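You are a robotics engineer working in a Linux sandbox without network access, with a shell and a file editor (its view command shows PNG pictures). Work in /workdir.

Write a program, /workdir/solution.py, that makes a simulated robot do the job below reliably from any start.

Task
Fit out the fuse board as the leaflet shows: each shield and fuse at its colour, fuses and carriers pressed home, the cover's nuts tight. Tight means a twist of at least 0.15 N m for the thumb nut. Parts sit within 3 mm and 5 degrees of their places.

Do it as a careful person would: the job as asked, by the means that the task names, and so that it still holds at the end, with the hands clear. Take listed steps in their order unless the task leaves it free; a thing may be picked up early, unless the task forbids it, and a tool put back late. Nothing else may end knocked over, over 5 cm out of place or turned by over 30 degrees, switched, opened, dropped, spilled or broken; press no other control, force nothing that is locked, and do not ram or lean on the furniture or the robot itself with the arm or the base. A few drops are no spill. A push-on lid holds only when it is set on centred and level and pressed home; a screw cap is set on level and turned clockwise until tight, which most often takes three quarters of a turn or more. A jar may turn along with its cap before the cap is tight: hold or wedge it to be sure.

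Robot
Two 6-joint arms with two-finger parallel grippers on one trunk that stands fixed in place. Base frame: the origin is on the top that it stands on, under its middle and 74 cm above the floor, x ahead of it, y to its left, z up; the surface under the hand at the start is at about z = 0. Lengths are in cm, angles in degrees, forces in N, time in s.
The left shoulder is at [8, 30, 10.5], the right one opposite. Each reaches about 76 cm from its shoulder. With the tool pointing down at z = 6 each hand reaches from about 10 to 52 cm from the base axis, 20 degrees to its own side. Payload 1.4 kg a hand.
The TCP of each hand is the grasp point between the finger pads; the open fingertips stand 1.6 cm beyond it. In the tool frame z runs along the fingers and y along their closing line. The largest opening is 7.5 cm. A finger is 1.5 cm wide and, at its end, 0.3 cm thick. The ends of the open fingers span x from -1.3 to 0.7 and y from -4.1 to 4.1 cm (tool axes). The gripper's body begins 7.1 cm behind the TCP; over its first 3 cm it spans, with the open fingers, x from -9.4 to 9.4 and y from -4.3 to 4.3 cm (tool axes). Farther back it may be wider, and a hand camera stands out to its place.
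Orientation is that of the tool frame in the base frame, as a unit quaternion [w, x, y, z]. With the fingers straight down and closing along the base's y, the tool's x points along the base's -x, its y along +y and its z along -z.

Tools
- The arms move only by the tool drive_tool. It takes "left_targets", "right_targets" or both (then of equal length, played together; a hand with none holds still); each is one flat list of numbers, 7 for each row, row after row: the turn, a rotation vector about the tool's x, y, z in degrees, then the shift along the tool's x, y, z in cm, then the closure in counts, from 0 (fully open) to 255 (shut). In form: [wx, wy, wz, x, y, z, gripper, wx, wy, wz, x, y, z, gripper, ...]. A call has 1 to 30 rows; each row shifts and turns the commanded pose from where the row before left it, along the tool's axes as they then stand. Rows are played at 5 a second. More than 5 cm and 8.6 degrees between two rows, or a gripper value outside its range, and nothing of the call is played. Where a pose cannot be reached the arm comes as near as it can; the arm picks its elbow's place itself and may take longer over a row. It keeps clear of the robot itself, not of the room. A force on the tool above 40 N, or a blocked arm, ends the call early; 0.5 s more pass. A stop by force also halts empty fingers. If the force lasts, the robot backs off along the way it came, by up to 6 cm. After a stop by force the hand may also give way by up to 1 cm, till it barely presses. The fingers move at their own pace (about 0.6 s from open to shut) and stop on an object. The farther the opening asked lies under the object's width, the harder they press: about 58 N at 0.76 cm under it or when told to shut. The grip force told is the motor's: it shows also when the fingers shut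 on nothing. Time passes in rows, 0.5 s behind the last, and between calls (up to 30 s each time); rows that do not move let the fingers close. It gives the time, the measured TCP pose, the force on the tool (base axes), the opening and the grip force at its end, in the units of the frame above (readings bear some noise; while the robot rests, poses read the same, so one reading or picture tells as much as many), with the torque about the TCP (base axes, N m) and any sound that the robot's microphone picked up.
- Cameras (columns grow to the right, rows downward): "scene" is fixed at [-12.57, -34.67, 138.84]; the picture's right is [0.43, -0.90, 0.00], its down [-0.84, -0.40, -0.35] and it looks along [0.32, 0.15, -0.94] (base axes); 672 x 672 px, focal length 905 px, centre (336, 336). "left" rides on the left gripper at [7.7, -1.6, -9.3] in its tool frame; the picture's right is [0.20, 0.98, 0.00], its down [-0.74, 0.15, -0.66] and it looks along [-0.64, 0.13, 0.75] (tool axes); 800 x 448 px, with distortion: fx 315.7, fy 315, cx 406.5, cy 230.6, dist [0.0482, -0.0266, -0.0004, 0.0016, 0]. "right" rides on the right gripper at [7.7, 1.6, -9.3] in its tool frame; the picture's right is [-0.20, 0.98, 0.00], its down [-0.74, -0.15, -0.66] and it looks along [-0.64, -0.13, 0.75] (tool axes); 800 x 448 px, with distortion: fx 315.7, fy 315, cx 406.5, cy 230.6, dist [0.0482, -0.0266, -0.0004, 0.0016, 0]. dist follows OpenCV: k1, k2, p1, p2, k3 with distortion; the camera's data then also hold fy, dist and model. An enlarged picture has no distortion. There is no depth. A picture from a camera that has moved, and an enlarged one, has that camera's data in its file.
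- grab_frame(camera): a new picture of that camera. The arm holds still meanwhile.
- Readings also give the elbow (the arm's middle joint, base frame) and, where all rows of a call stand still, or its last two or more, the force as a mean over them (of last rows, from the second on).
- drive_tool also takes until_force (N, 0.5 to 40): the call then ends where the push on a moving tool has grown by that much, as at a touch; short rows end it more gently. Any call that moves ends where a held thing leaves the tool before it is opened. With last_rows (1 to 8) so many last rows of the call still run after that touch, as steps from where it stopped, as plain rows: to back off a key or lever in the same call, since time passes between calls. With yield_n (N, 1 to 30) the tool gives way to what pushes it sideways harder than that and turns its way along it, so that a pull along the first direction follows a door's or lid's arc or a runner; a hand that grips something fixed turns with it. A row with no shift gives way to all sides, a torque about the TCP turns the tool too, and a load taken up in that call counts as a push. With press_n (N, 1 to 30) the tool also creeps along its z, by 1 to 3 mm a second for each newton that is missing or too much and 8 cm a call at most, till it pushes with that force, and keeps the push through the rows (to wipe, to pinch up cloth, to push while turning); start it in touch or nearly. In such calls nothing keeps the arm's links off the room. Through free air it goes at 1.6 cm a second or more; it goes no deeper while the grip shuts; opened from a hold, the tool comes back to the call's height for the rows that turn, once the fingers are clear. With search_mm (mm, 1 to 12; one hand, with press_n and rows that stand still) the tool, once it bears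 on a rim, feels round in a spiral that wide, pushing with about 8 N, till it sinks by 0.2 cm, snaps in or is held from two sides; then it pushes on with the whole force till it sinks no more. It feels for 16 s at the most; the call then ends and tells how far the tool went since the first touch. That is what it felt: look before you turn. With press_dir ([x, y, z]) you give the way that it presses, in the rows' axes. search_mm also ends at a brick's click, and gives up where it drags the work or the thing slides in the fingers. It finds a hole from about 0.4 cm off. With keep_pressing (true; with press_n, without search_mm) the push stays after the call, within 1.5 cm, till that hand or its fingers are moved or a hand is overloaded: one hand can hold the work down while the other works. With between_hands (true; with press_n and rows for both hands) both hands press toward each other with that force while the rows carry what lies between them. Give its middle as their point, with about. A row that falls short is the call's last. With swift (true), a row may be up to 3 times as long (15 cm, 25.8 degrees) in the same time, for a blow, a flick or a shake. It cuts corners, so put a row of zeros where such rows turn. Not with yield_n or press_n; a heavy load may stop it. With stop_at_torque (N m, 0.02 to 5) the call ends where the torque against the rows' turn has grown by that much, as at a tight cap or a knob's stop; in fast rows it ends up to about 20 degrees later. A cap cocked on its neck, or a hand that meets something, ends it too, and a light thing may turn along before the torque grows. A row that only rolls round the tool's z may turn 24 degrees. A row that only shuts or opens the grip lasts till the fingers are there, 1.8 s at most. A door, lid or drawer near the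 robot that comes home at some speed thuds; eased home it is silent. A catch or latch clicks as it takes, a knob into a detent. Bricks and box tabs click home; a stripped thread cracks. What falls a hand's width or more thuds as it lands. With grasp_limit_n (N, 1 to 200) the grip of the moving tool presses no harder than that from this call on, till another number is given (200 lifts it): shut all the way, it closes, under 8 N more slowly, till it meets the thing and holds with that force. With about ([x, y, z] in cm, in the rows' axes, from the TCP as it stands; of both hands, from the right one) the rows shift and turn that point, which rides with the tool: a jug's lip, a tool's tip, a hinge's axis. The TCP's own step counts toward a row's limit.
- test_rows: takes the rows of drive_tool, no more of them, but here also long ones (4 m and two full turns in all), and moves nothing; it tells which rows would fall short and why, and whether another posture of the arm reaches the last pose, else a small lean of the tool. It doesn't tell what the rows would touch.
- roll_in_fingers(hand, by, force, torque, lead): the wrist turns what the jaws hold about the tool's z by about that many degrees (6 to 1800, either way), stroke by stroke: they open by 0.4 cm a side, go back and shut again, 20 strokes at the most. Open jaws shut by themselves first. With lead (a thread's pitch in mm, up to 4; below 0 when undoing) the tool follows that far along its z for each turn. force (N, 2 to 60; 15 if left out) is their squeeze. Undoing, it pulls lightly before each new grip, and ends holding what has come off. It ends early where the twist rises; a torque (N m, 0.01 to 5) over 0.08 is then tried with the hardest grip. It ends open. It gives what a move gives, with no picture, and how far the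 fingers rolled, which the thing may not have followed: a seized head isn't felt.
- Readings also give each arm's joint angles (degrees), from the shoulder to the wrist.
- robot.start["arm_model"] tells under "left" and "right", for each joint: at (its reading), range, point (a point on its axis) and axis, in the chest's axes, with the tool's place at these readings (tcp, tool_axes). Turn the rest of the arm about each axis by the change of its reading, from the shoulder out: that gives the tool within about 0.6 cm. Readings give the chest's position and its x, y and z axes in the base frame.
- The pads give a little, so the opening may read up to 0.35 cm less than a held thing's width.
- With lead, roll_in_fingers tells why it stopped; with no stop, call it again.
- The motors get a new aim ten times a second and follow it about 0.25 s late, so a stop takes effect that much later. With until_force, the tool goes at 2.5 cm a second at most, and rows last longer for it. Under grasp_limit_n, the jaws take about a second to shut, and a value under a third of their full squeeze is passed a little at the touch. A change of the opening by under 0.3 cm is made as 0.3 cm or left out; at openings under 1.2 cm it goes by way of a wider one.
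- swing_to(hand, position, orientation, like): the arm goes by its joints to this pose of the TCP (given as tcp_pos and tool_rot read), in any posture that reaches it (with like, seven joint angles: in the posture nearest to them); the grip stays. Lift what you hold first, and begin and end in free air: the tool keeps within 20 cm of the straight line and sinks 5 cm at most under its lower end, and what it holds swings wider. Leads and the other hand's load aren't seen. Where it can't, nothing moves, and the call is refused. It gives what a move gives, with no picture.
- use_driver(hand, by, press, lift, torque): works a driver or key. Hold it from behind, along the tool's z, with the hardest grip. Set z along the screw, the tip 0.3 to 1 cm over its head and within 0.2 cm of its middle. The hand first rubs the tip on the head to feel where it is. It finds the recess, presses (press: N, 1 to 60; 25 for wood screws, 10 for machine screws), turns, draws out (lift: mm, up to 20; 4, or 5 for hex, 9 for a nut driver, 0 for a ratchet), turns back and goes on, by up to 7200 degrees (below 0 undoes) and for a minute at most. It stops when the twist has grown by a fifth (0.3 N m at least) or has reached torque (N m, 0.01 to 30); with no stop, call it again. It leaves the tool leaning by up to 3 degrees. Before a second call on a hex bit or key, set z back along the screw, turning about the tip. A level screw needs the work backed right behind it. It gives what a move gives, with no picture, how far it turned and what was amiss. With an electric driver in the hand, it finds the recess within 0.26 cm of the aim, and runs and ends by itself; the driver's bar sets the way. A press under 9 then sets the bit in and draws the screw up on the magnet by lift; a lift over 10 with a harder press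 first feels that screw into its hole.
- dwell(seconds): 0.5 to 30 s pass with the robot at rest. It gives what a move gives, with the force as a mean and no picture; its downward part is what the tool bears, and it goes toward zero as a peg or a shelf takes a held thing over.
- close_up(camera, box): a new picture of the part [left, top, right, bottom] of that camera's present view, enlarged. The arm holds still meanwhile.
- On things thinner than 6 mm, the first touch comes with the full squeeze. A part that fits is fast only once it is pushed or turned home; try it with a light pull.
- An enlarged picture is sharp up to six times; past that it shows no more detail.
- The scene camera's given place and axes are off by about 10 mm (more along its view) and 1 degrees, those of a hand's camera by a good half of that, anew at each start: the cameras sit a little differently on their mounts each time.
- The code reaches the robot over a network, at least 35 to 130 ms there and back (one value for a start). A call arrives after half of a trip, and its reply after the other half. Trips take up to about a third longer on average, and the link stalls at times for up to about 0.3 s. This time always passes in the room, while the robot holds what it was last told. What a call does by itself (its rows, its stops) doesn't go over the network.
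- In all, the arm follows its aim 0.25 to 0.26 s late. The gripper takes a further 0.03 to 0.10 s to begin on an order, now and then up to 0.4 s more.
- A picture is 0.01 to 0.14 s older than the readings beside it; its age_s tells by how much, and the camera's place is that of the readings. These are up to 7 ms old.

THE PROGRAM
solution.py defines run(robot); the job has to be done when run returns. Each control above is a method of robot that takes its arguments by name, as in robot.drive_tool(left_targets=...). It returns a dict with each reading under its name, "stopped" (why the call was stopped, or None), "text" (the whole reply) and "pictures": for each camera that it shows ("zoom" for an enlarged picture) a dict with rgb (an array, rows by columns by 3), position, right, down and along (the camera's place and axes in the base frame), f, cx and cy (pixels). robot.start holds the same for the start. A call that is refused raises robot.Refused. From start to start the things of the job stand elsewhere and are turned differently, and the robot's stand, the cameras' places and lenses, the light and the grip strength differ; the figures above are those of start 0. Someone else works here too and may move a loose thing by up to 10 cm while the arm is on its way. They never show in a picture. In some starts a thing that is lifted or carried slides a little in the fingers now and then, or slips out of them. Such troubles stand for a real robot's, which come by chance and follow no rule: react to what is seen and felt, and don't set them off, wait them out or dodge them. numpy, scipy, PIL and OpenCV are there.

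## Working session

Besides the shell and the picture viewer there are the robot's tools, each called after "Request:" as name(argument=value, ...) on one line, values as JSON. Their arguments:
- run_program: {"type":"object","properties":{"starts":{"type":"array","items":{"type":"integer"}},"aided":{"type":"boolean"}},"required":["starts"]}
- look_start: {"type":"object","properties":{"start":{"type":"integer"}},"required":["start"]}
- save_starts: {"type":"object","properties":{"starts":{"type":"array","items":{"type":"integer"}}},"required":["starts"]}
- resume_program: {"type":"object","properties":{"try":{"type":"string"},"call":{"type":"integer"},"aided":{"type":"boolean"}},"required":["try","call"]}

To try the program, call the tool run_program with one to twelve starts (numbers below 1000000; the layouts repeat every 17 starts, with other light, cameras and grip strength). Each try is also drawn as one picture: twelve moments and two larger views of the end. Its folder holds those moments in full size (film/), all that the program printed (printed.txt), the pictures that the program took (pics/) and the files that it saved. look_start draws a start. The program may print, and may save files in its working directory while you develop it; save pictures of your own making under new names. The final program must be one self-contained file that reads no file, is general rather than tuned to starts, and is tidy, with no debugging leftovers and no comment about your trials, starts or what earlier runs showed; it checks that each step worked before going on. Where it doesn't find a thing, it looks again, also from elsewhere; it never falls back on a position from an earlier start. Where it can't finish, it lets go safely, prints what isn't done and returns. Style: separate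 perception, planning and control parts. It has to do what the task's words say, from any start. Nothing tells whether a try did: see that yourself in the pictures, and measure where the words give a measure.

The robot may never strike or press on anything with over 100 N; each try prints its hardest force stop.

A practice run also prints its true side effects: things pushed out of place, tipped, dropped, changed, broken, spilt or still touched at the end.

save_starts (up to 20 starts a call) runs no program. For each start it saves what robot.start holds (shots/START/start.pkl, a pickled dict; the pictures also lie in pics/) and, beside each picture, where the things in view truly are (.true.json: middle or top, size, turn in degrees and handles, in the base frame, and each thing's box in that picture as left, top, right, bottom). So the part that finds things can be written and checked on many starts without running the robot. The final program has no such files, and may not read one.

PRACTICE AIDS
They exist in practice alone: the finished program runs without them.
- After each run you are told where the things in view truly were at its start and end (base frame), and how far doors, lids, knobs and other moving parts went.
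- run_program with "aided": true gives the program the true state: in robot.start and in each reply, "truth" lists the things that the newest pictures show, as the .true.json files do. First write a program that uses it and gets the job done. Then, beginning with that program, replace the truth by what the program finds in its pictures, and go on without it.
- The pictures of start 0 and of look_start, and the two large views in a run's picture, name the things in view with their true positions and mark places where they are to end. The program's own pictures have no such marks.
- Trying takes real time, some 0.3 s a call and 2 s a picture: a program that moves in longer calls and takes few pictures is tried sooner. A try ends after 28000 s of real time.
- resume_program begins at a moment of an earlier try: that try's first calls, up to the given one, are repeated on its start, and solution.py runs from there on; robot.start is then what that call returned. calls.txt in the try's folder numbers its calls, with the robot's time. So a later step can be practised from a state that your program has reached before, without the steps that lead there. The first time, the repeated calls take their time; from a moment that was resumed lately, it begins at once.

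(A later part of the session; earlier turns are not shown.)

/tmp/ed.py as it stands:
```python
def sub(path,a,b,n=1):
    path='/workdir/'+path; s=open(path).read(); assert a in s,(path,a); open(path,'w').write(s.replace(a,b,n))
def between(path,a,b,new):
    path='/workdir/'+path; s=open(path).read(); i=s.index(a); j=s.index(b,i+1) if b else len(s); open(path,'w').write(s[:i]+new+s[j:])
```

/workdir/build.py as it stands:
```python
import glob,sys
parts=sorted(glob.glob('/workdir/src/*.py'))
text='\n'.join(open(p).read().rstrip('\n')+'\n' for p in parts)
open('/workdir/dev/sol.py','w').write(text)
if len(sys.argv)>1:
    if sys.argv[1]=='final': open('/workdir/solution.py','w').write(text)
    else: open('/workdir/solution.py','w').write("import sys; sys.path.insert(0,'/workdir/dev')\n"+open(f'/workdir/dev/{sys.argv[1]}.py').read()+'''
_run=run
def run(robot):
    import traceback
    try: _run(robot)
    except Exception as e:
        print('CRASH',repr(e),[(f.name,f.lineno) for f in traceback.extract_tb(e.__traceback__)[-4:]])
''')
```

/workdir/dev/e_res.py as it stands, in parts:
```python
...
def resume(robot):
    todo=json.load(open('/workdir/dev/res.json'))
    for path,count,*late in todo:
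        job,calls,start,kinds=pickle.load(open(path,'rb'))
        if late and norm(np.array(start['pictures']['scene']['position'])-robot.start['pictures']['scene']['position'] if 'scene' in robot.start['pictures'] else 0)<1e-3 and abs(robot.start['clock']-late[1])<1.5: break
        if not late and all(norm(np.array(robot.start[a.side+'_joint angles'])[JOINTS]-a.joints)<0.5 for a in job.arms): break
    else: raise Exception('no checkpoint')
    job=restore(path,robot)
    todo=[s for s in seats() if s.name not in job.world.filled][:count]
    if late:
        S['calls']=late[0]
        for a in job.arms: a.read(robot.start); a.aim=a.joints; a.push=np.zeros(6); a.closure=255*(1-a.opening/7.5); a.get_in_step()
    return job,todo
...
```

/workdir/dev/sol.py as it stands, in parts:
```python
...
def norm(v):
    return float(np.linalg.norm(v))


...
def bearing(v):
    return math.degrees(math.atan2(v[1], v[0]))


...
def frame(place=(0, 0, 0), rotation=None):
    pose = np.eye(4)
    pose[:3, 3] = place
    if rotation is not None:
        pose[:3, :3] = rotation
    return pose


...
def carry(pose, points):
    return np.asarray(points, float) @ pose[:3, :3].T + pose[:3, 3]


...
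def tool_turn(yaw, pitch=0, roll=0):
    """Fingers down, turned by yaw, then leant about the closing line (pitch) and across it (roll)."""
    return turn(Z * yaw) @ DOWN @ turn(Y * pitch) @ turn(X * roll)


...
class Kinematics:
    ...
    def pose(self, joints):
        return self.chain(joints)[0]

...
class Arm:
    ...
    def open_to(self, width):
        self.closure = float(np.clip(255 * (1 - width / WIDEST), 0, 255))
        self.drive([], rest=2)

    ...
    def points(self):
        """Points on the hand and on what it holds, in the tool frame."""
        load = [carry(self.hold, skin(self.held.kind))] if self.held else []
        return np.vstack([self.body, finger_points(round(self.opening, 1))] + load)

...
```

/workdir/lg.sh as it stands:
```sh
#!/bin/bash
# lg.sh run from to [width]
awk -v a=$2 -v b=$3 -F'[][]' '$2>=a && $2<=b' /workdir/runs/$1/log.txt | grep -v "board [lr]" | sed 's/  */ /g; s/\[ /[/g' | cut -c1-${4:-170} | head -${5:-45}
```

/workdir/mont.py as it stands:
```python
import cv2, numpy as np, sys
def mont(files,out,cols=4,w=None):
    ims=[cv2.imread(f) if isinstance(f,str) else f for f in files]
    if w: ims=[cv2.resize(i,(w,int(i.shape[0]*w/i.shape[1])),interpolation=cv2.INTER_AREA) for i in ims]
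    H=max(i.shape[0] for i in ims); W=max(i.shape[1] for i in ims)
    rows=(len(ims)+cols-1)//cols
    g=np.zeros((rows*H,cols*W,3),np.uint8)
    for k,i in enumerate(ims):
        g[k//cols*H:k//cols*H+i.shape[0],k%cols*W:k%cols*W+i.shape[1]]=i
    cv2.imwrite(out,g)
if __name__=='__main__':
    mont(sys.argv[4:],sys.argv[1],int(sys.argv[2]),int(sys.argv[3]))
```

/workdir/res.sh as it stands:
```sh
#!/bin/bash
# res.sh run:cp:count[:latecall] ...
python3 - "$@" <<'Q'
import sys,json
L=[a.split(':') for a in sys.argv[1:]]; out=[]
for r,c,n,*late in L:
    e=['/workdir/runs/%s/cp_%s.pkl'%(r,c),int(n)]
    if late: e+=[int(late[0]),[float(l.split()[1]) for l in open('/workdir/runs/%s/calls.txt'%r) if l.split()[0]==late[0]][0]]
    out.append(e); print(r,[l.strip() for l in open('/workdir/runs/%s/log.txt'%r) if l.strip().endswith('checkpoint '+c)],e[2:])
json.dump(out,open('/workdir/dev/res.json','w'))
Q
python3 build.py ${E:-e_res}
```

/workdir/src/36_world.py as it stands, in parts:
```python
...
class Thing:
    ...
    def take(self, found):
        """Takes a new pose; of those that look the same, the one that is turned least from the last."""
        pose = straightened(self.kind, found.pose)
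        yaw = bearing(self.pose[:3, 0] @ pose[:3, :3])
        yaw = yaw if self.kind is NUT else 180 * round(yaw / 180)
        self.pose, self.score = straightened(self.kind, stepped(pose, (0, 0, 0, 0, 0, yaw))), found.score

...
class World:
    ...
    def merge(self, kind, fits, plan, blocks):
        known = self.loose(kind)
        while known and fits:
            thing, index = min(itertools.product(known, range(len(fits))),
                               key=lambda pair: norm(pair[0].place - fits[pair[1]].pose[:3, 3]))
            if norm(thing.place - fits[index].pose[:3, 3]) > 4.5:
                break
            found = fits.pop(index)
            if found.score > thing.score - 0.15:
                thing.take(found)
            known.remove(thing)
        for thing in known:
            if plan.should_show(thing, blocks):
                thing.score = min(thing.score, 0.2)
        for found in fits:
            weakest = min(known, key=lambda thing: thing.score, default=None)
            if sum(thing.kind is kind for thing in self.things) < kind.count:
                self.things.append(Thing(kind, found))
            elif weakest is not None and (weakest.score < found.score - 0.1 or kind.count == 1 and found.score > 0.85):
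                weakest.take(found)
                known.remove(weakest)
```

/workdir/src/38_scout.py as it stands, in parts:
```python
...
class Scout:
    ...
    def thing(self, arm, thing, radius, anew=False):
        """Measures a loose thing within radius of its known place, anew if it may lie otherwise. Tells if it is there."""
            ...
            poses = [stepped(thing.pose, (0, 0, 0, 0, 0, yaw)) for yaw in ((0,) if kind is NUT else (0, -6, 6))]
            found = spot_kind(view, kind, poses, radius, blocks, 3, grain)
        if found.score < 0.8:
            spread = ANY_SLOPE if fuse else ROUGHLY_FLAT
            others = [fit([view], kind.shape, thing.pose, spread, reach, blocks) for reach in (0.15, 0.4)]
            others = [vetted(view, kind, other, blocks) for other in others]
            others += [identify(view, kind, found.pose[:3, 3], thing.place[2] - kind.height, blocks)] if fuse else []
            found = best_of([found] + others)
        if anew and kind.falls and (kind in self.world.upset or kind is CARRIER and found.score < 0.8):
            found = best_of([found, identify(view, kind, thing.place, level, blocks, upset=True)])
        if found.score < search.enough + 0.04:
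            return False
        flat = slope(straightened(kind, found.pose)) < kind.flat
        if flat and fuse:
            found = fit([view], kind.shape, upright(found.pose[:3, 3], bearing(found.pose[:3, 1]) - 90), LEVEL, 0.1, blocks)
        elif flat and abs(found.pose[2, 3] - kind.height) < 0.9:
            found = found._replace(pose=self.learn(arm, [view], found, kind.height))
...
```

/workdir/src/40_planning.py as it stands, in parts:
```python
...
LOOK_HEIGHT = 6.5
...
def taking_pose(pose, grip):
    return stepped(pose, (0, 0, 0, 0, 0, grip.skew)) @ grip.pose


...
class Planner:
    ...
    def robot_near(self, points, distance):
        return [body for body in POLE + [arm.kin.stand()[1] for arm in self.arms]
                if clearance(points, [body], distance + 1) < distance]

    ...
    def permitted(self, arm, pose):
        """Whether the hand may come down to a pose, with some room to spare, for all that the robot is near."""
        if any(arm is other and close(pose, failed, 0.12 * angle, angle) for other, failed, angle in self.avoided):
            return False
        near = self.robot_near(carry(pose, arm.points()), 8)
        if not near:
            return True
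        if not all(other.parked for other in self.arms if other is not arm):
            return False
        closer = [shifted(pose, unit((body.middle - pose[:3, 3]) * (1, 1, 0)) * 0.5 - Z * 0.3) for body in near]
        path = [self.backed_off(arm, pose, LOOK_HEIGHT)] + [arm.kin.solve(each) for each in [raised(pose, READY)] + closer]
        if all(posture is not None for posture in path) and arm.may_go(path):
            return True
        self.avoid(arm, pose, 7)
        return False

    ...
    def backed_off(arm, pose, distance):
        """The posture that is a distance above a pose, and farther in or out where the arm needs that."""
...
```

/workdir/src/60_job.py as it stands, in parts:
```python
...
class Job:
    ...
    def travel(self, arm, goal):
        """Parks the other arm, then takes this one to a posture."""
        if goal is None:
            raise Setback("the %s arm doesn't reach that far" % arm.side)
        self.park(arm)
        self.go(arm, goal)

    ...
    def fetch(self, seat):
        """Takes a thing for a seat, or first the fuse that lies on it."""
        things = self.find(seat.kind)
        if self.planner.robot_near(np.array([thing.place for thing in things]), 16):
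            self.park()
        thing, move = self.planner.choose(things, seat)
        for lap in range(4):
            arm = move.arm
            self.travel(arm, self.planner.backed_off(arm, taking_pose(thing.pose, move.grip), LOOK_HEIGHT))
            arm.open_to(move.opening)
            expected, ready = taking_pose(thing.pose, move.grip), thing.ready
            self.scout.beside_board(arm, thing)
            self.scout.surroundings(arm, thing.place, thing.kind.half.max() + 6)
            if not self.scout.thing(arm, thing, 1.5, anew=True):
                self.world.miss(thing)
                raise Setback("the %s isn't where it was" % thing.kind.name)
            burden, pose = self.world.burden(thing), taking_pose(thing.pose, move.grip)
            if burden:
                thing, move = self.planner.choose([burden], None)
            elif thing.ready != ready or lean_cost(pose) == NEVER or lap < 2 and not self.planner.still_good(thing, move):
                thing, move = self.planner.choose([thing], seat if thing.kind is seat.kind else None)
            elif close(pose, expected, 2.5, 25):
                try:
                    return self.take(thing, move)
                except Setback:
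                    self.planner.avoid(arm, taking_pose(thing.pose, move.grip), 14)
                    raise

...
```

```bash
cd /workdir && cat src/50_control.py
```

```text
# ======================================================================================
# Control
# ======================================================================================

class Arm:
    """Moves one arm in true coordinates, making up for its joints' errors, friction and softness."""

    def __init__(self, robot, side, calibration):
        self.robot, self.side, self.calibration = robot, side, calibration
        self.kin = Kinematics(robot.start, side)
        self.usual_lag = {way: np.array([0.2, 0.45, 0.5, 0.45, 0.25, 0.35]) for way in (-1, 1)}
        self.lag = copy.deepcopy(self.usual_lag)
        self.heading = np.zeros(6)
        self.closure = 0
        self.read(robot.start)
        self.take_hold(None, None)
        self.nominal_mount = inverse(self.kin.pose(self.joints)) @ camera_pose(robot.start["pictures"][side])
        self.mount, self.body = self.nominal_mount, body_points(self.nominal_mount[:3, 3])
        self.aim, self.push, self.in_step = self.joints, np.zeros(6), False

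    def read(self, reply):
        """Takes the joint angles from a reply, sharpened by the pose that it tells."""
        joints = np.array(reply[self.side + "_joint angles"])[JOINTS]
        pose, jacobian = self.kin.jacobian(joints)
        told = Rotation.from_quat(np.roll(reply[self.side + "_tool_rot"], -1)).as_matrix()
        error = np.r_[reply[self.side + "_tcp_pos"] - pose[:3, 3], turn_of(told @ pose[:3, :3].T)]
        weighted = jacobian.T / np.repeat([0.008, 0.04], 3) ** 2
        self.joints = joints + np.linalg.solve(weighted @ jacobian + np.eye(6) / 0.03 ** 2, weighted @ error)
        self.opening = reply[self.side + "_grip_width"]
        self.force = np.array(reply.get(self.side + "_mean force", reply[self.side + "_ft_force"]))
        self.twist = reply[self.side + "_wrist_torque"][2]

    def bend(self, joints, heading):
        return self.calibration.bend(self.side, self.kin, joints, heading)

    @property
    def posture(self):
        return self.joints + self.bend(self.joints, self.heading)

    @property
    def tool(self):
        return self.kin.pose(self.posture)

    @property
    def parked(self):
        return np.abs(self.posture - PARKED).max() < 10

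    def rows(self, aims, pace, angle=8.0):
        """drive_tool's rows through some joint aims, at most pace cm and angle degrees apart."""
        rows = []
        for first, second in zip([self.aim + self.push] + aims, aims):
            for count in itertools.count(1 + int(np.abs(second - first).max() / angle)):
                poses = [self.kin.pose(joints) for joints in np.linspace(first, second, count + 1)]
                steps = [step_between(*pair) for pair in zip(poses, poses[1:])]
                if all(norm(step[:3]) <= pace and norm(step[3:]) <= angle for step in steps):
                    break
            rows += [[*step[3:].tolist(), *step[:3].tolist(), self.closure] for step in steps]
        return rows

    def targets(self, rows):
        return {self.side + "_targets": [value for row in rows for value in row]}

    def may_go(self, path):
        """Whether the robot's guard against meeting itself would let the arm come down through some postures."""
        aims = [tucked(self.aim), tucked(path[0])] + [posture - self.bend(posture, np.zeros(6)) for posture in path]
        try:
            return "fall short" not in self.robot.test_rows(**self.targets(self.rows(aims, 25, 50)))["text"]
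        except self.robot.Refused:
            return False

    def drive(self, aims, pace=3.5, rest=1, **options):
        """Plays joint aims and then rests for some rows."""
        rows = self.rows(aims, pace) + [[0] * 6 + [self.closure]] * rest
        for first in range(0, len(rows), 30):
            try:
                reply = self.robot.drive_tool(**self.targets(rows[first:first + 30]), **options)
            except self.robot.Refused as refusal:
                self.in_step = False
                raise Setback("the %s arm was refused: %s" % (self.side, refusal)) from None
            self.read(reply)
            if reply["stopped"] or "out of reach" in reply["text"]:
                self.aim, self.push, self.in_step = self.joints, np.zeros(6), False
                raise Setback("the %s arm stopped: %s" % (self.side, reply["stopped"] or "out of reach"))

    def get_in_step(self):
        """Gives the arm an absolute aim where it stands, so that its aim is known again."""
        pose = self.kin.pose(self.joints)
        orientation = np.roll(Rotation.from_matrix(pose[:3, :3]).as_quat(), 1)
        try:
            reply = self.robot.swing_to(hand=self.side, position=pose[:3, 3].tolist(), orientation=orientation.tolist(),
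                                        like=np.insert(self.joints, 2, 0).tolist())
        except self.robot.Refused:
            return
        self.aim, self.push, self.in_step = self.joints, np.zeros(6), not reply["stopped"]
        self.read(reply)

    def manages(self, move, *arguments):
        """Makes a move that the robot may well stop. Tells whether it ran to its end."""
        try:
            move(*arguments)
            return True
        except Setback:
            self.get_in_step()
            return False

    def follow(self, path, pace=3.5, rest=1, **options):
        """Goes through true postures. Each joint that has to move is led by as much as it trails."""
        aims, aim, last, heading = [], self.aim, self.posture, self.heading
        for posture in path:
            moving = np.abs(posture - last) > 0.035
            heading = np.where(moving, np.sign(posture - last), heading)
            lead = np.where(heading > 0, self.lag[1], -self.lag[-1])
            aim = np.where(moving, posture - self.bend(posture, heading) + lead, aim)
            aim = np.clip(aim, self.kin.limits[:, 0] + 0.3, self.kin.limits[:, 1] - 0.3)
            last = np.where(moving, posture, last)
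            aims.append(aim)
        self.heading = heading
        self.drive(aims, pace, rest, **options)
        self.aim, self.push = aim, np.zeros(6)
        if np.abs(aim - self.joints).max() > 6:
            self.aim, self.in_step = self.joints, False
            raise Setback("the %s arm didn't get where it was sent" % self.side)

    def line(self, pose, spacing):
        start, posture, path = self.tool, self.posture, []
        step = step_between(start, pose)
        count = max(1, math.ceil(max(norm(step[:3]) / spacing, norm(step[3:]) / 6)))
        for share in np.arange(1, count + 1) / count:
            posture = self.kin.solve(stepped(start, step * share), posture)
            if posture is None or np.abs(posture - np.clip(posture, *self.kin.limits.T)).max() > 3:
                raise Setback("the %s arm can't reach along a line" % self.side)
            path.append(posture)
        return path

    def glide(self, pose, pace=1.0, rest=1):
        """Goes straight to a pose, pace cm in a row."""
        self.follow(self.line(pose, pace), max(3 * pace, 1.5), rest)

    def learn_lag(self, before):
        """Notes how far the joints that were last led in free air came to rest behind their aims."""
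        for joint in np.flatnonzero(np.abs(self.aim - before) > 1e-6):
            way = int(self.heading[joint])
            trail = np.clip(way * (self.aim[joint] - self.joints[joint]), -0.3, 1.4)
            for lag, gain in ((self.lag[way], 0.6), (self.usual_lag[way], 0.04)):
                lag[joint] += gain * (trail - lag[joint])

    def traverse(self, route):
        """Goes a long way through free air, to where the joints will trail differently."""
        self.get_in_step()
        self.lag, before = copy.deepcopy(self.usual_lag), self.aim
        for posture in route:
            self.follow([posture], 2.5 if self.held else 3.5)
        self.learn_lag(before)

    def settle(self, pose, tolerance=0.05, tries=3):
        """Creeps onto a nearby pose in free air."""
        for _ in range(tries):
            if close(self.tool, pose, tolerance, 15 * tolerance):
                return
            before = self.aim
            self.glide(pose)
            self.learn_lag(before)

    def rise(self, height):
        """Goes straight up by a height, or by as much of it as the arm reaches."""
        for share in (1, 0.6, 0.3):
            pose = raised(self.tool, height * share)
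            if self.kin.margin(self.kin.solve(pose, self.posture)) > 0.5:
                return self.glide(pose, 0.7)

    def lower(self, pose, stride=0.35, give=0.38):
        """Sinks straight to a pose, unless something holds the tool up. Tells how far above the pose it stays."""
        height = self.tool[2, 3] - pose[2, 3]
        for level in np.linspace(height, 0, 2 + int(abs(height) / stride))[1:]:
            self.glide(raised(pose, level), 0.4)
            before, height = height, self.tool[2, 3] - pose[2, 3]
            if height - level > give and before - height < 0.4 * stride:
                break
        return height

    def press(self, force, steps=5):
        """Leans on what the tool touches with a force (base axes), by bending the joints' springs."""
        jacobian = self.kin.jacobian(self.joints)[1][:3]
        push = np.degrees(jacobian.T @ force / 100) / STIFFNESS
        self.drive([self.aim + self.push + (push - self.push) * (k + 1) / steps for k in range(steps)], 3.5, 2)
        self.push = push

    def push_down(self, force):
        """Presses down till about that force is felt, however far the thing gives, and lets up again."""
        asked = force
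        for _ in range(3):
            if not self.manages(self.press, -Z * asked) or self.force[2] > force - 2.5:
                break
            asked += min(force - self.force[2], 9)
        self.manages(self.press, -Z * (2 + asked - force) * self.push.any())

    def open_to(self, width):
        self.closure = float(np.clip(255 * (1 - width / WIDEST), 0, 255))
        self.drive([], rest=2)

    def shut(self, squeeze):
        """Shuts the fingers. The joints' springs are eased, or the first touch would set the arm sliding."""
        self.closure, eased = 255, self.joints + (self.usual_lag[1] - self.usual_lag[-1]) / 2
        self.drive([eased], rest=2, grasp_limit_n=squeeze)
        self.aim, self.push = eased, np.zeros(6)

    def shut_at(self, pose, squeeze, slack):
        """Shuts the fingers at a pose, anew where they end more than slack too high. Gives the pose they began at."""
        opening = self.opening
        for again in (False, True, True):
            if again:
                self.open_to(opening)
            self.settle(pose, 0.07)
            tool = self.tool
            self.shut(squeeze)
            if self.tool[2, 3] - pose[2, 3] < slack:
                break
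        return tool

    def take_hold(self, thing, hold, askew=False):
        """Notes what the fingers have shut on, its pose in the tool frame, and whether it is jammed askew."""
        self.held, self.hold, self.askew = thing, hold, askew
        self.width, self.droop, self.tries = self.opening, None, 0
        if thing:
            thing.held = True

    def blocks(self):
        tool = self.tool
        return [solid.at(tool) for solid in hand_solids(round(self.opening, 2))]

    def load(self):
        return [solid.at(self.tool @ self.hold) for solid in self.held.kind.solids] if self.held else []

    def points(self):
        """Points on the hand and on what it holds, in the tool frame."""
        load = [carry(self.hold, skin(self.held.kind))] if self.held else []
        return np.vstack([self.body, finger_points(round(self.opening, 1))] + load)

    def look(self, zoom=1.0, at=None):
        """A view from the hand's camera, enlarged round a point."""
        lens = self.robot.start["pictures"][self.side]
        size, centre = np.array(lens["rgb"].shape[1::-1]), np.array([lens["cx"], lens["cy"]])
        if at is not None:
            ray = carry(inverse(self.tool @ self.mount), at)
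            centre = centre + lens["f"] * ray[:2] / max(ray[2], 1)
        half = size / 2 / zoom
        centre = np.clip(centre, half, size - half)
        picture = self.robot.close_up(camera=self.side, box=np.r_[centre - half, centre + half].tolist())["pictures"]["zoom"]
        view = View(picture["rgb"], picture["f"], (picture["cx"], picture["cy"]), camera_pose(picture))
        self.update(view)
        return view

    def update(self, *views):
        """Puts views that were taken at the present posture where the calibration now has them."""
        for view in views:
            view.pose, view.blocks = self.tool @ self.mount, self.blocks()

    def learn(self, views, seen, height=None):
        learnt = self.calibration.learn(self.side, self.kin, self.joints, self.heading, seen, height)
        self.update(*views)
        return learnt
```

```bash
cd /workdir && grep -B3 "held thing left" runs/0[4-6]*/log.txt | grep -v "Trying again\|^--" | cut -c1-175 | sed 's/runs\///; s/\/log.txt//; s/sound: None stopped: stopped in//' | tail -75
```

```text
044_start71-[1358]    shut  z 10.81 F [0.82 0.43 0.72] w 2.21
044_start71-[1364]    shut  z 10.94 F [ 0.22 -0.4   0.31] w 2.21
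044_start71-[1368]    shut  z 11.08 F [ 1.59 -0.07  0.4 ] w 2.18
044_start71:[1369]    .. drive_tool  row 18 (right hand): the held thing left the tool; the commanded pose is now the measured one 
046_start69-[998]    thing r 0.96 [ 28.62 -50.6    1.71] slope 0.8 yaw 51.7 
046_start69-[1001]    shut  z 3.39 F [-0.73  0.13  0.06] w 4.6
046_start69-[1003]    held r 0.93 [ 28.55 -50.45   3.69] slope 1.0 yaw 51.8 grip [-0.06 -0.02  1.77 -0.05 -0.94  0.01] w 4.58
046_start69:[1008]    .. drive_tool  row 4 (right hand): the held thing left the tool; the commanded pose is now the measured one [
059_start108-[1430]    shut  z 10.91 F [-0.53 -0.59 -0.36] w 2.11
059_start108-[1434]    shut  z 10.94 F [-0.17 -0.45 -0.03] w 2.11
059_start108-[1440]    shut  z 10.94 F [0.43 0.77 0.19] w 2.11
059_start108:[1441]    .. drive_tool  row 20 (right hand): the held thing left the tool; the commanded pose is now the measured one
059_start110-[1585]    shut  z 11.02 F [-0.7  -0.67 -0.23] w 2.15
059_start110-[1591]    shut  z 11.04 F [ 0.07 -0.94 -0.13] w 2.23
059_start110-[1595]    shut  z 11.14 F [-1.09 -0.61 -0.66] w 2.23
059_start110:[1596]    .. drive_tool  row 22 (right hand): the held thing left the tool; the commanded pose is now the measured one
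059_start98-[392]    thing r 0.94 [11.19 -7.54  0.44] slope 0.0 yaw 126.8 blue fuse -> [11.18 -7.51  0.52] 0 127 0.94
059_start98-[394]    thing r 0.94 [11.21 -7.57  0.44] slope 0.0 yaw 126.7 blue fuse -> [11.19 -7.53  0.52] 0 127 0.94
059_start98-[397]    lower 2.30 z 2.51 F [-0.5 -1.6  8.3] w 3.54
059_start98:[401]    .. drive_tool  row 3 (right hand): the held thing left the tool; the commanded pose is now the measured one [0
062_start111-[289]    lower 1.29 z 1.41 F [-0.6  0.2  9.6] w 3.85
062_start111-[294]    shut  z 1.96 F [-0.13 -0.27 -0.09] w 2.2
062_start111-[296]    held l 0.75 [23.84 45.02  2.57] slope 0.4 yaw 135.0 grip [ 0.02 -0.43  1.76  0.   -0.03 -0.  ] w 2.20
062_start111:[299]    .. drive_tool  row 3 (left hand): the held thing left the tool; the commanded pose is now the measured one [-
065_start69-[1157]    thing r 0.93 [ 36.85 -48.26   1.2 ] slope 90.0 yaw 71.8 carrier -> [ 36.77 -48.21   1.36] 90 -85 0.93
065_start69-[1161]    shut  z 2.55 F [ 0.16 -0.21  0.42] w 4.6
065_start69-[1166]    observe 0.9s 
065_start69:[1167]    .. drive_tool  row 3 (right hand): the held thing left the tool; the commanded pose is now the measured one [
067_start111-[1195]    shut  z 10.97 F [-1.17  0.64 -0.66] w 2.11
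067_start111-[1199]    shut  z 11.03 F [-0.95 -0.21 -0.38] w 2.23
067_start111-[1203]    shut  z 10.96 F [-1.04  0.4  -0.25] w 2.11
067_start111:[1204]    .. drive_tool  row 21 (left hand): the held thing left the tool; the commanded pose is now the measured one 
067_start112-[820]    shut  z 3.97 F [-0.88  1.64  0.48] w 4.6
067_start112-[824]    shut  z 3.59 F [-1.06  2.4  -0.08] w 4.6
067_start112-[826]    held r 0.92 [ 27.35 -77.84   3.61] slope 1.7 yaw 54.8 grip [  0.46   0.02   1.89  36.24  -1.6  174.84] w 4.60
067_start112:[829]    .. drive_tool  row 8 (right hand): the held thing left the tool; the commanded pose is now the measured one [
067_start117-[898]    thing l 0.97 [9.17 3.23 1.96] slope 0.2 yaw 28.5 carrier -> [9.18 3.3  1.88] 0 28 0.97
067_start117-[904]    shut  z 3.77 F [-0.29  0.79  0.1 ] w 4.59
067_start117-[906]    held l 0.96 [9.21 3.31 3.96] slope 0.8 yaw 28.4 grip [ 0.44  0.    1.9  -0.35 20.45 -0.14] w 4.59
067_start117:[909]    .. drive_tool  row 9 (left hand): the held thing left the tool; the commanded pose is now the measured one [0
067_start121-[1427]    shut  z 11.16 F [-0.02  0.    0.08] w 2.22
067_start121-[1434]    shut  z 11.11 F [-0.37  0.24 -0.52] w 2.25
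067_start121-[1438]    shut  z 11.21 F [-0.27  0.47 -0.8 ] w 2.22
067_start121:[1439]    .. drive_tool  row 22 (left hand): the held thing left the tool; the commanded pose is now the measured one 
067_start122-[1420]    shut  z 11.13 F [-0.87  0.25 -0.04] w 2.24
067_start122-[1427]    shut  z 11.21 F [ 0.12 -0.33 -0.16] w 2.13
067_start122-[1434]    shut  z 10.98 F [ 0.2  -0.68 -0.03] w 2.11
067_start122:[1435]    .. drive_tool  row 21 (right hand): the held thing left the tool; the commanded pose is now the measured one
067_start123-[332]    thing r 0.95 [18.45 -2.82  0.09] slope 3.8 yaw 2.2 white fuse -> [18.35 -2.83  0.32] 0 0 0.92
067_start123-[335]    thing r 0.95 [18.41 -2.84  0.18] slope 2.5 yaw 1.6 white fuse -> [18.33 -2.84  0.32] 0 0 0.93
067_start123-[340]    lower 1.66 z 1.78 F [2.  0.5 9.5] w 3.87
067_start123:[345]    .. drive_tool  row 3 (right hand): the held thing left the tool; the commanded pose is now the measured one [
```

```bash
cd /workdir && python3 mont.py v/a.png 3 600 $(ls runs/067_start112/dbg/* | grep -E "/(0854|0861|0868|0876|0882|0887|0894|0923|0948)_.*(thing|held)")
```

```text
(no output)
```

View /workdir/v/a.png

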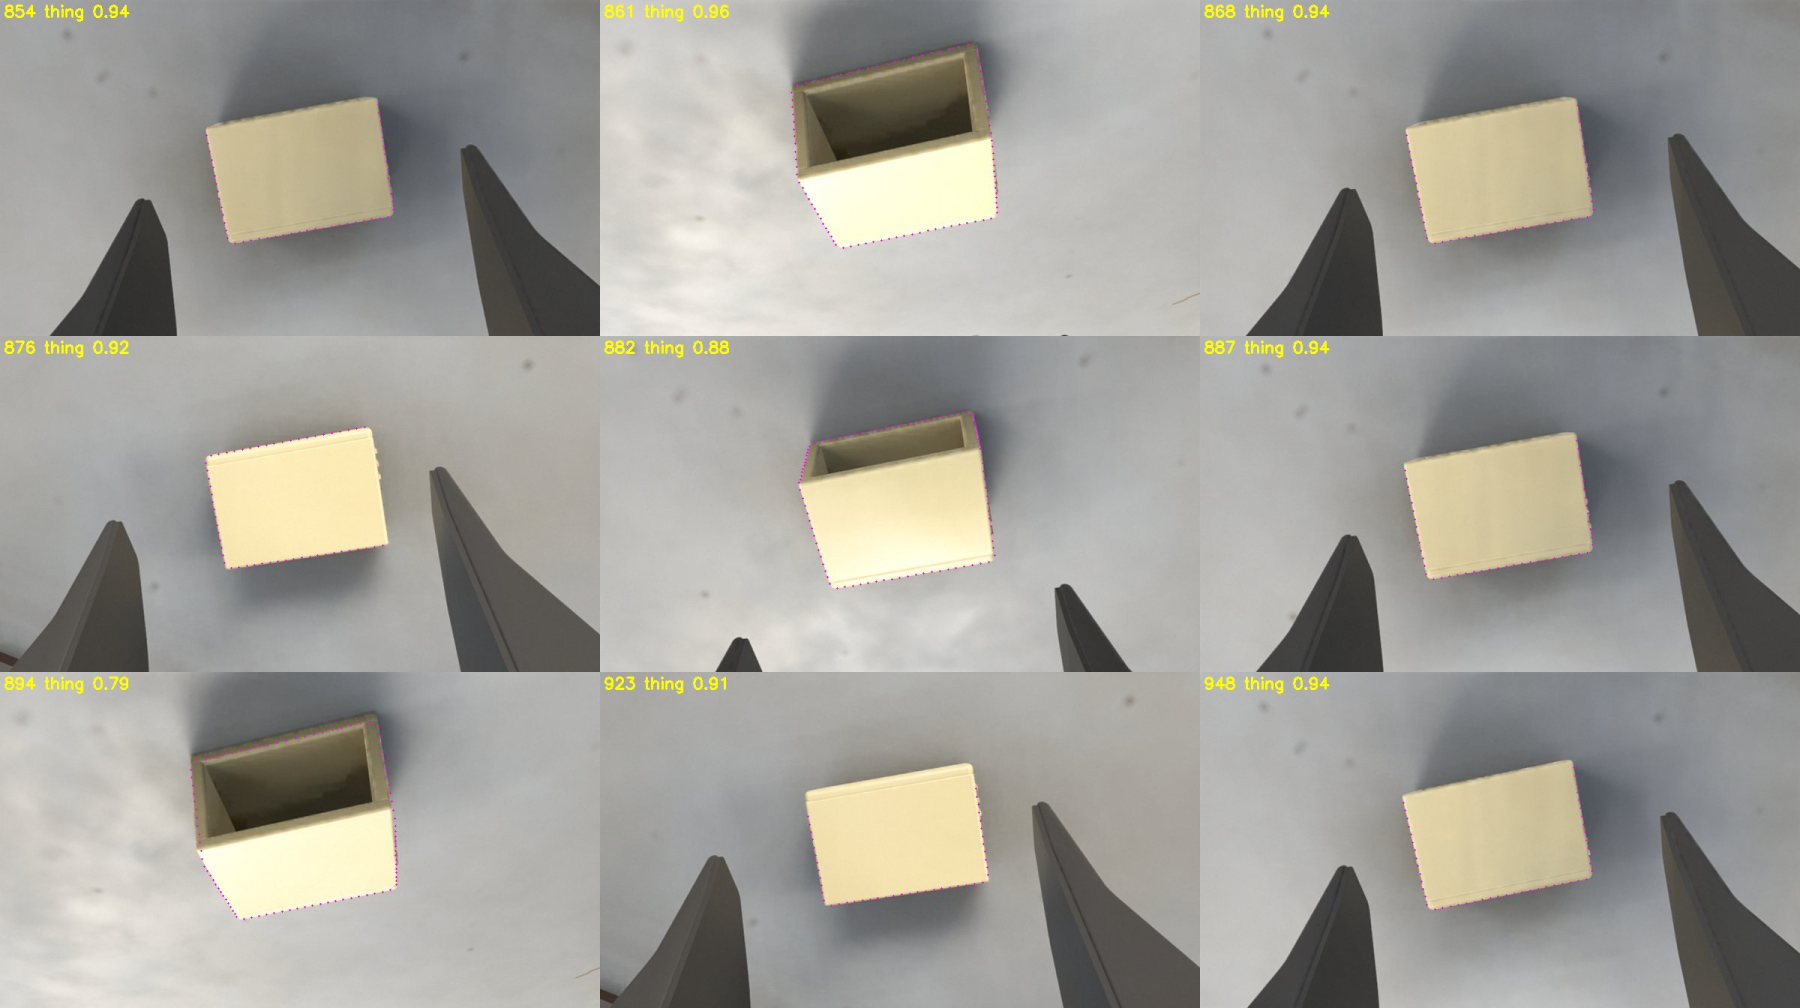

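```bash
cd /workdir && grep -B2 "held thing left" runs/0[1-3]*/log.txt | grep -v "Trying again\|^--" | cut -c1-175 | sed 's/runs\///; s/\/log.txt//; s/sound: None stopped: stopped in//' | tail; for r in 067_start112:829 067_start117:909 046_start69:1008 065_start69:1167; do d=${r%:*}; c=${r#*:}; awk -v c=$c '$1>=c-3 && $1<=c' runs/$d/calls.txt | cut -c1-200; done; grep -h "held .*grip" runs/06[27]*/log.txt | awk '{print $(NF)}' | sort | uniq -c | sort -k1nr | head -5; grep -n "held\|shut\|==" runs/062_start112/log.txt | tail -5 | cut -c1-160; grep -n "held\|shut\|==" runs/062_start117/log.txt | tail -5| cut -c1-160
```

```text
019_start30:[376]    .. drive_tool  row 5 (right hand): the held thing left the tool; the commanded pose is now the measured one
027_start30-[899]    thing r 0.73 [ 35.11 -61.99   2.57] slope 0.1 yaw 90.0 
027_start30-[905]    held r 0.69 [ 35.1  -61.92   4.62] slope 0.2 yaw 90.0 grip [-0.01  0.24  2.73  7.92 -7.85 89.81] w 4.96
027_start30:[906]    .. drive_tool  row 7 (right hand): the held thing left the tool; the commanded pose is now the measured one
033_start30-[975]    board r 0.80 [ 32.72 -29.16   0.17] slope 2.1 yaw -89.2 off [ 0.02  0.11  0.15  1.95  0.48 -0.04] B [ 32.59 -29.14 -89.11]
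033_start30-[976]    held r 0.40 [ 32.51 -20.88  11.48] slope 40.4 yaw 52.6 grip [ 1.34 -0.11  0.87  0.03 40.   -0.09] w 2.04
033_start30:[977]    .. drive_tool  row 8 (right hand): the held thing left the tool; the commanded pose is now the measured one [0
038_start43-[1449]    held l 0.88 [33.07  2.1  10.87] slope 1.4 yaw 150.2 grip [  0.06   0.13   1.19   0.09  -0.46 -60.32] w 2.06
038_start43-[1459]    lower 0.30 z 11.68 F [ 2.4 -3.   2.6]
038_start43:[1582]    .. drive_tool  row 16 (left hand): the held thing left the tool; the commanded pose is now the measured one [
826 944.0 s close_up
827 945.2 s swing_to
828 946.5 s drive_tool
829 949.9 s drive_tool
906 1027.1 s close_up
907 1028.5 s swing_to
908 1029.8 s drive_tool
909 1032.4 s drive_tool
1005 1105.3 s drive_tool
1006 1106.7 s drive_tool
1007 1108.1 s drive_tool
1008 1109.7 s drive_tool
1164 1289.9 s drive_tool
1165 1291.0 s drive_tool
1166 1291.1 s close_up
1167 1293.1 s drive_tool
     76 4.60
     53 5.22
     48 2.19
     45 5.21
     44 2.20
```

```bash
cd /workdir && python3 - <<'E'
import sys; sys.path.insert(0,'/workdir/dev')
from ed import *
sub('src/36_world.py','''            if found.score > thing.score - 0.15:
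                thing.take(found)
''','''            known_better = thing.toppled and thing.score > 0.8 and norm(thing.place - found.pose[:3, 3]) < 1
            if found.score > thing.score - 0.15 and not known_better:
                thing.take(found)
''')
sub('src/38_scout.py','if anew and kind.falls and (kind in self.world.upset or kind is CARRIER and found.score < 0.8):',
 '''upset = kind in self.world.upset
        if anew and kind.falls and (upset and not thing.toppled or (upset or kind is CARRIER) and found.score < 0.8):''')
sub('src/40_planning.py','''        near = self.robot_near(carry(pose, arm.points()), 8)
        if not near:
            return True
''','''        above, near = self.backed_off(arm, pose, LOOK_HEIGHT), self.robot_near(carry(pose, arm.points()), 8)
        if above is None or not near:
            return above is not None
''')
sub('src/40_planning.py','path = [self.backed_off(arm, pose, LOOK_HEIGHT)] + [','path = [above] + [')
sub('src/60_job.py','''            arm = move.arm
            self.travel(arm, self.planner.backed_off(arm, taking_pose(thing.pose, move.grip), LOOK_HEIGHT))
            arm.open_to(move.opening)
            expected, ready = taking_pose(thing.pose, move.grip), thing.ready
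''','''            arm, expected, ready = move.arm, taking_pose(thing.pose, move.grip), thing.ready
            over = frame(thing.place + Z * 1.5, tool_turn(bearing(expected[:3, 1]) - 90))
            if thing.toppled and not lap and self.planner.permitted(arm, over):    # from there it shows which way it lies
                expected = over
            self.travel(arm, self.planner.backed_off(arm, expected, LOOK_HEIGHT))
            arm.open_to(move.opening)
''')
sub('src/60_job.py','        for lap in range(4):\n            arm, expected','        for lap in range(5):\n            arm, expected')
E
sed -n '/^def tool_turn/,/^$/p;/^def close/,/^$/p' src/*.py; ./lg.sh 067_start121 1495 1545 200 30;  ./lg.sh 067_start120 795 840 200 30; ./lg.sh 067_start117 933 1010 200 30 | grep -v "observe\|board"
```

```text
def close(first, second, distance, angle):
    step = step_between(first, second)
    return norm(step[:3]) < distance and norm(step[3:]) < angle

def tool_turn(yaw, pitch=0, roll=0):
    """Fingers down, turned by yaw, then leant about the closing line (pitch) and across it (roll)."""
    return turn(Z * yaw) @ DOWN @ turn(Y * pitch) @ turn(X * roll)

[1498] observe 0.3s nut [9.8, 39.4, 0.7] 0.93
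[1499] observe 0.2s 
[1500] observe 0.0s 
[1501] observe 0.0s 
[1503] !! Trying again: no hand can take the nut
[1506] observe 0.4s 
[1507] observe 0.5s nut [20.1, 17.3, 1.1] 0.53
[1508] observe 0.5s 
[1509] observe 0.2s 
[1514] choose nut [20.13 17.25 1.05] left cost 19.6 open 3.7 skew 0 lean 40 relay
[1518] observe 0.4s nut [20.1, 17.3, 1.1] 0.20
[1519] thing l 0.24 [20.48 15.99 0.87] slope 92.1 yaw -177.1 nut -> [20.13 17.25 1.05] 90 -175 0.20
[1519] !! Trying again: the nut isn't where it was
[1523] observe 0.4s 
[1524] observe 0.0s 
[1525] observe 0.2s 
[1526] observe 0.0s 
[1529] observe 0.1s 
[1530] observe 0.4s 
[1531] observe 0.2s 
[1532] observe 0.1s 
[1535] observe 0.1s 
[1536] observe 0.0s 
[1537] observe 0.4s nut [10.1, 39.6, 0.7] 0.95
[1538] observe 0.3s 
[1541] choose nut [10.07 39.58 0.7 ] left cost 4.9 open 3.7 skew 0 lean 35 relay
[1545] observe 0.3s 
[795] press z 8.80 F [1.06 -0.51 19.15] w 0.0
[796] press z 8.65 F [0.28 -1.3 24.01] w 0.0
[797] press z 8.99 F [1.17 0.22 3.94] w 0.0
[802] seated r 0.85 [32.02 -22.23 6.8 ] slope 4.5 yaw -88.1 
[802] >> seated red fuse [-0. -0.04 0.03 -4.5 0. 2.66] [([32.5, -21.7, 6.8], -90.0, 1, [6.2, 7.4])]
[802] checkpoint redfuse
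[802] == green fuse t 0
[806] choose green fuse [17.54 7.31 0.84] right cost 0.0 open 5.1 skew 0 lean 0 direct
[811] observe 0.9s 
[812] thing r 0.92 [17.45 7.2 0.74] slope 0.9 yaw 83.5 green fuse -> [17.44 7.16 0.84] 0 83 0.85
[815] thing r 0.00 [17.44 7.16 0.84] slope 0.0 yaw 83.1 green fuse -> [17.44 7.16 0.84] 0 83 0.85
[815] !! Trying again: the green fuse has gone
[817] observe 1.1s green fuse [13.2, 2.1, 0.8] 0.83
[818] observe 0.7s 
[819] observe 0.9s 
[820] observe 1.4s 
[825] choose green fuse [13.22 2.1 0.84] right cost 0.5 open 5.1 skew 0 lean 10 direct
[831] observe 0.1s 
[832] thing r 0.92 [13.27 2.17 0.89] slope 0.3 yaw 138.6 green fuse -> [13.27 2.15 0.84] 0 139 0.89
[836] thing r 0.94 [13.32 2.21 0.98] slope 0.0 yaw 138.4 green fuse -> [13.36 2.16 0.83] 0 138 0.94
[840] lower 1.88 z 2.09 F [0.9 -0.9 7.4] w 5.18
[933] thing l 0.94 [20.69 -5.01 1.63] slope 89.0 yaw -128.1 carrier -> [20.6 -5.15 1.36] 90 109 0.94
[939] shut z 2.48 F [-0.25 0.55 0.04] w 4.59
[979] lower 0.62 z 2.28 F [-0.3 -0.9 6.5] w 4.59
[987] choose carrier [19.91 6. 1.36] right cost 3.1 open 6.2 skew 0 lean 40 relay
[992] thing r 0.93 [19.92 5.79 1.11] slope 89.1 yaw -129.5 carrier -> [19.68 5.49 1.36] 90 53 0.93
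[995] thing r 0.91 [19.82 5.83 1.09] slope 88.2 yaw -127.9 carrier -> [19.36 5.23 1.36] 90 -42 0.91
[998] thing r 0.92 [19.92 5.79 1.09] slope 88.2 yaw -128.3 carrier -> [19.42 5.16 1.36] 90 -149 0.92
[1004] shut z 2.19 F [-0.07 -0.37 0.97] w 4.59
```

```bash
cd /workdir && grep -n "known" runs/067_start121/log.txt | cut -c1-900; ./lg.sh 067_start121 1478 1504 200 30; ./lg.sh 067_start121 1541 1600 200 30; grep "nut \[" runs/067_start121/log.txt | head -8 | cut -c1-250
```

```text
9:[56]    known [('rest', [21.6, 22.5, 1.2], np.float64(0.87)), ('cover', [36.1, -29.9, 2.6], np.float64(0.86)), ('carrier', [15.8, -23.4, 1.6], np.float64(0.97)), ('carrier', [11.0, -7.0, 1.6], np.float64(0.97)), ('carrier', [29.7, -35.8, 1.6], np.float64(0.97)), ('carrier', [24.4, -32.8, 1.6], np.float64(0.96)), ('white shield', [51.1, 22.6, 0.5], np.float64(0.96)), ('blue shield', [40.1, 24.0, 0.5], np.float64(0.97)), ('red shield', [25.9, 34.4, 0.5], np.float64(0.97)), ('green shield', [31.4, 24.0, 0.5], np.float64(0.96)), ('nut', [27.5, 45.3, 0.7], np.float64(0.95)), ('white fuse', [32.5, 32.9, 0.3], np.float64(0.92)), ('blue fuse', [25.9, 18.4, 0.5], np.float64(0.83)), ('red fuse', [16.6, 26.4, 0.6], np.float64(0.93)), ('green fuse', [10.6, 21.0, 0.8], np.float64(0.87))]
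[1479] observe 0.2s 
[1493] observe 0.2s 
[1498] observe 0.3s nut [9.8, 39.4, 0.7] 0.93
[1499] observe 0.2s 
[1500] observe 0.0s 
[1501] observe 0.0s 
[1503] !! Trying again: no hand can take the nut
[1541] choose nut [10.07 39.58 0.7 ] left cost 4.9 open 3.7 skew 0 lean 35 relay
[1545] observe 0.3s 
[1546] thing l 0.86 [10.02 39.46 0.44] slope 0.3 yaw -0.0 nut -> [10.01 39.46 0.7 ] 0 -175 0.86
[1548] choose nut [10.01 39.46 0.7 ] left cost 6.3 open 3.7 skew 0 lean 40 relay
[1552] observe 0.3s 
[1553] thing l 0.95 [10.02 39.45 0.53] slope 1.6 yaw -0.8 nut -> [10.04 39.46 0.7 ] 0 -175 0.95
[1554] choose nut [10.04 39.46 0.7 ] left cost 6.3 open 3.7 skew 0 lean 40 relay
[1556] observe 0.3s 
[1557] thing l 0.95 [10.04 39.51 0.6 ] slope 2.5 yaw -0.5 nut -> [10.02 39.49 0.7 ] 0 -175 0.95
[1560] thing l 0.95 [10.21 39.47 0.79] slope 0.8 yaw -176.2 nut -> [10.22 39.48 0.7 ] 0 -175 0.95
[1563] shut z 2.34 F [-0.29 -0.2 -0.07] w 2.04
[1565] held l 0.92 [10.29 39.57 2.5 ] slope 0.5 yaw -175.3 grip [-0.98 0.03 1.59 -61.76 0.19 168.73] w 2.04
[1572] observe 0.0s 
[1573] held l 0.90 [17.87 8.04 7.41] slope 0.5 yaw -20.1 grip [-0.98 0.04 1.59 -61.76 0.19 168.73] w 2.04
[1577] lower 1.08 z 2.57 F [-1.4 8.9 18.4] w 2.04
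[1584] choose nut [18.02 8.15 0.7 ] right cost 0.6 open 3.7 skew 0 lean 0 direct
[1591] observe 1.0s nut [18.2, 9.2, 0.7] 0.93
[1592] thing r 0.95 [18.2 9.22 0.71] slope 0.9 yaw -0.0 nut -> [18.19 9.21 0.7 ] 0 -175 0.95
[1595] thing r 0.82 [18.17 9.18 0.84] slope 0.9 yaw -175.2 nut -> [18.16 9.21 0.7 ] 0 -175 0.82
[1597] thing r 0.82 [18.13 9.13 0.77] slope 0.5 yaw -174.9 nut -> [18.12 9.15 0.7 ] 0 -175 0.82
[56]    observe 17.8s rest [21.6, 22.5, 1.2] 0.97; cover [36.1, -29.9, 2.6] 0.86; carrier [15.8, -23.4, 1.6] 0.97; carrier [11.0, -7.0, 1.6] 0.97; carrier [29.7, -35.8, 1.6] 0.97; carrier [24.4, -32.8, 1.6] 0.96; white shield [51.1, 22.6, 0.5] 0.96; 
[1247]    choose nut [27.45 45.27  0.7 ] left cost 0.5 open 3.7 skew 0 lean 0 direct
[1453] >> seated nut [ 0.05  0.   -0.23 -1.19  1.06  0.01] [([32.5, 8.3, 9.8], -76.0, 0, [9.1, 10.5])]
[1498]    observe 0.3s nut [9.8, 39.4, 0.7] 0.93
[1507]    observe 0.5s nut [20.1, 17.3, 1.1] 0.53
[1514]    choose nut [20.13 17.25  1.05] left cost 19.6 open 3.7 skew 0 lean 40 relay
[1518]    observe 0.4s nut [20.1, 17.3, 1.1] 0.20
[1537]    observe 0.4s nut [10.1, 39.6, 0.7] 0.95
```

```bash
cd /workdir && python3 lint.py; ./res.sh 067_start112:redcarrier:1:829 059_start100:leftnut:1
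```

```text
067_start112 ['[792] checkpoint redcarrier'] [829, 949.9]
059_start100 ['[1345] checkpoint leftnut'] []
```

Request:
resume_program(try="067_start112", call=829, aided=true)

```text
start 112: the program ran to its end; ended at 1097 s after 140 calls; force stops 0; side effects: none; picture: runs/068_start112/film.png
truly, at the start (base frame, cm): white fuse shield middle [30.7, 3.3, 0.5], turned -81.0 degrees; blue fuse shield middle [43.4, -22.1, 0.5], turned -31.0 degrees; red fuse shield middle [41.9, 5.6, 0.5], turned -60.0 degrees; green fuse shield middle [46.3, -2.6, 0.5], turned 69.0 degrees; fuse cover middle [41.1, -59.8, 2.6], turned -63.0 degrees; white cartridge fuse middle [39.2, -9.7, 0.3], turned 71.0 degrees; blue cartridge fuse middle [36.3, -13.2, 0.5], turned -71.0 degrees; red cartridge fuse middle [23.6, -3.8, 1.9], turned -106.0 degrees; green cartridge fuse middle [32.2, -2.8, 0.8], turned -64.0 degrees; fuse carrier middle [12.4, -47.1, 1.6], turned 81.0 degrees; fuse carrier middle [9.7, -57.3, 1.6], turned 103.0 degrees; fuse carrier middle [25.9, -64.9, 1.6], turned -33.0 degrees; fuse carrier middle [26.6, -78.1, 1.6], turned -124.0 degrees; thumb nut middle [30.8, 8.2, 0.7], turned -121.0 degrees; fuse board leaflet middle [62.9, -40.1, 13.3], turned -83.0 degrees; fuse rest middle [22.2, -9.0, 1.2], turned -106.0 degrees
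truly, at the end (base frame, cm): white fuse shield middle [32.5, -24.9, 4.7], turned 90.0 degrees; blue fuse shield middle [32.5, -28.2, 4.7], turned -90.0 degrees; red fuse shield middle [32.5, -31.7, 4.7], turned -90.0 degrees; green fuse shield middle [32.5, -35.1, 4.7], turned -90.0 degrees; fuse cover middle [41.1, -59.8, 2.6], turned -63.0 degrees; fuse carrier middle [32.5, -28.3, 6.8], turned 90.0 degrees; fuse carrier middle [32.5, -24.9, 6.8], turned 90.0 degrees; fuse carrier middle [32.5, -31.7, 6.8], turned -90.0 degrees; fuse carrier middle [32.5, -35.1, 6.8], turned 90.0 degrees; large burner cap middle [21.5, 83.0, 0.6], turned -90.0 degrees; small flame ring middle [30.5, 82.5, 0.6], turned -90.0 degrees; large burner base middle [39.5, 82.5, 1.2], turned -90.0 degrees
["[836] !! Trying again: the carrier isn't where it was"]
```

```bash
cd /workdir && cut -c1-170 runs/068_start112/log.txt | grep -v "lower\|observe\|board r" | head -50
```

```text
[831] == green carrier
[831]    choose carrier [ 27.23 -78.09   1.59] right cost 2.7 open 6.2 skew 0 lean 25 direct
[836]    thing r 0.01 [ 27.23 -78.1    1.6 ] slope 0.0 yaw 55.4 carrier -> [ 27.23 -78.09   1.59] 0 55 0.96
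[836] !! Trying again: the carrier isn't where it was
[853]    choose carrier [ 26.79 -58.01   1.59] right cost 0.3 open 6.2 skew 0 lean 0 direct
[858]    thing r 0.87 [ 27.11 -57.84   1.64] slope 89.6 yaw 88.3 carrier -> [ 27.03 -57.94   1.36] 90 -92 0.87
[858]    choose carrier [ 27.03 -57.94   1.36] right cost 5.1 open 6.2 skew 0 lean 30 relay
[863]    thing r 0.92 [ 26.98 -57.87   1.63] slope 89.4 yaw 71.8 carrier -> [ 26.96 -57.89   1.36] 90 -113 0.92
[866]    thing r 0.78 [ 27.01 -57.9    1.34] slope 90.8 yaw 159.4 carrier -> [ 27.01 -57.9    1.36] 90 168 0.78
[870]    shut  z 2.45 F [-0.75  2.78 -0.22] w 4.6
[889]    choose carrier [ 16.15 -55.99   1.59] right cost 0.3 open 6.2 skew 0 lean 0 direct
[895]    thing r 0.97 [ 15.97 -55.93   1.94] slope 1.0 yaw -179.3 carrier -> [ 15.97 -55.9    1.87] 0 -179 0.97
[897]    thing r 0.97 [ 15.96 -55.91   1.8 ] slope 0.9 yaw -179.4 carrier -> [ 15.94 -55.87   1.74] 0 -179 0.97
[900]    shut  z 3.44 F [-0.29  0.64 -0.14] w 4.6
[902]    held r 0.95 [ 15.91 -55.87   3.89] slope 0.4 yaw -179.5 grip [  -0.02    0.01    1.72    0.16    0.47 -179.85] w 4.60
[910]    held r 0.81 [ 33.3  -34.97  10.95] slope 1.4 yaw 90.3 grip [  -0.      0.01    1.64   -1.9     0.01 -179.63] w 4.60
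[916]    held r 0.71 [ 33.24 -35.02   9.89] slope 1.6 yaw 89.8 grip [  -0.04    0.02    1.69    0.16    0.6  -179.9 ] w 4.60
[928]    held r 0.69 [ 33.41 -35.01   9.97] slope 0.4 yaw 90.1 grip [  -0.04    0.02    1.68    0.41    0.59 -179.86] w 4.60
[950]    press  z 8.07 F [-0.49 -0.42 26.  ] w 4.6
[951]    press  z 8.46 F [-0.27  0.09  3.36] w 4.6
[959]    press  z 9.81 F [-0.09  1.07 22.2 ] w 0.0
[960]    press  z 9.60 F [-0.11 -0.14 25.17] w 0.0
[961]    press  z 9.96 F [-1.23  0.08  2.75] w 0.0
[966]    seated r 0.76 [ 33.27 -35.05   6.77] slope 2.7 yaw 89.4 
[966] >> seated carrier [ 0.   -0.01  0.04  1.08  2.33 -0.75] [([32.5, -35.1, 6.8], 90.0, 0, [5.2, 8.4])]
[966] checkpoint greencarrier
```

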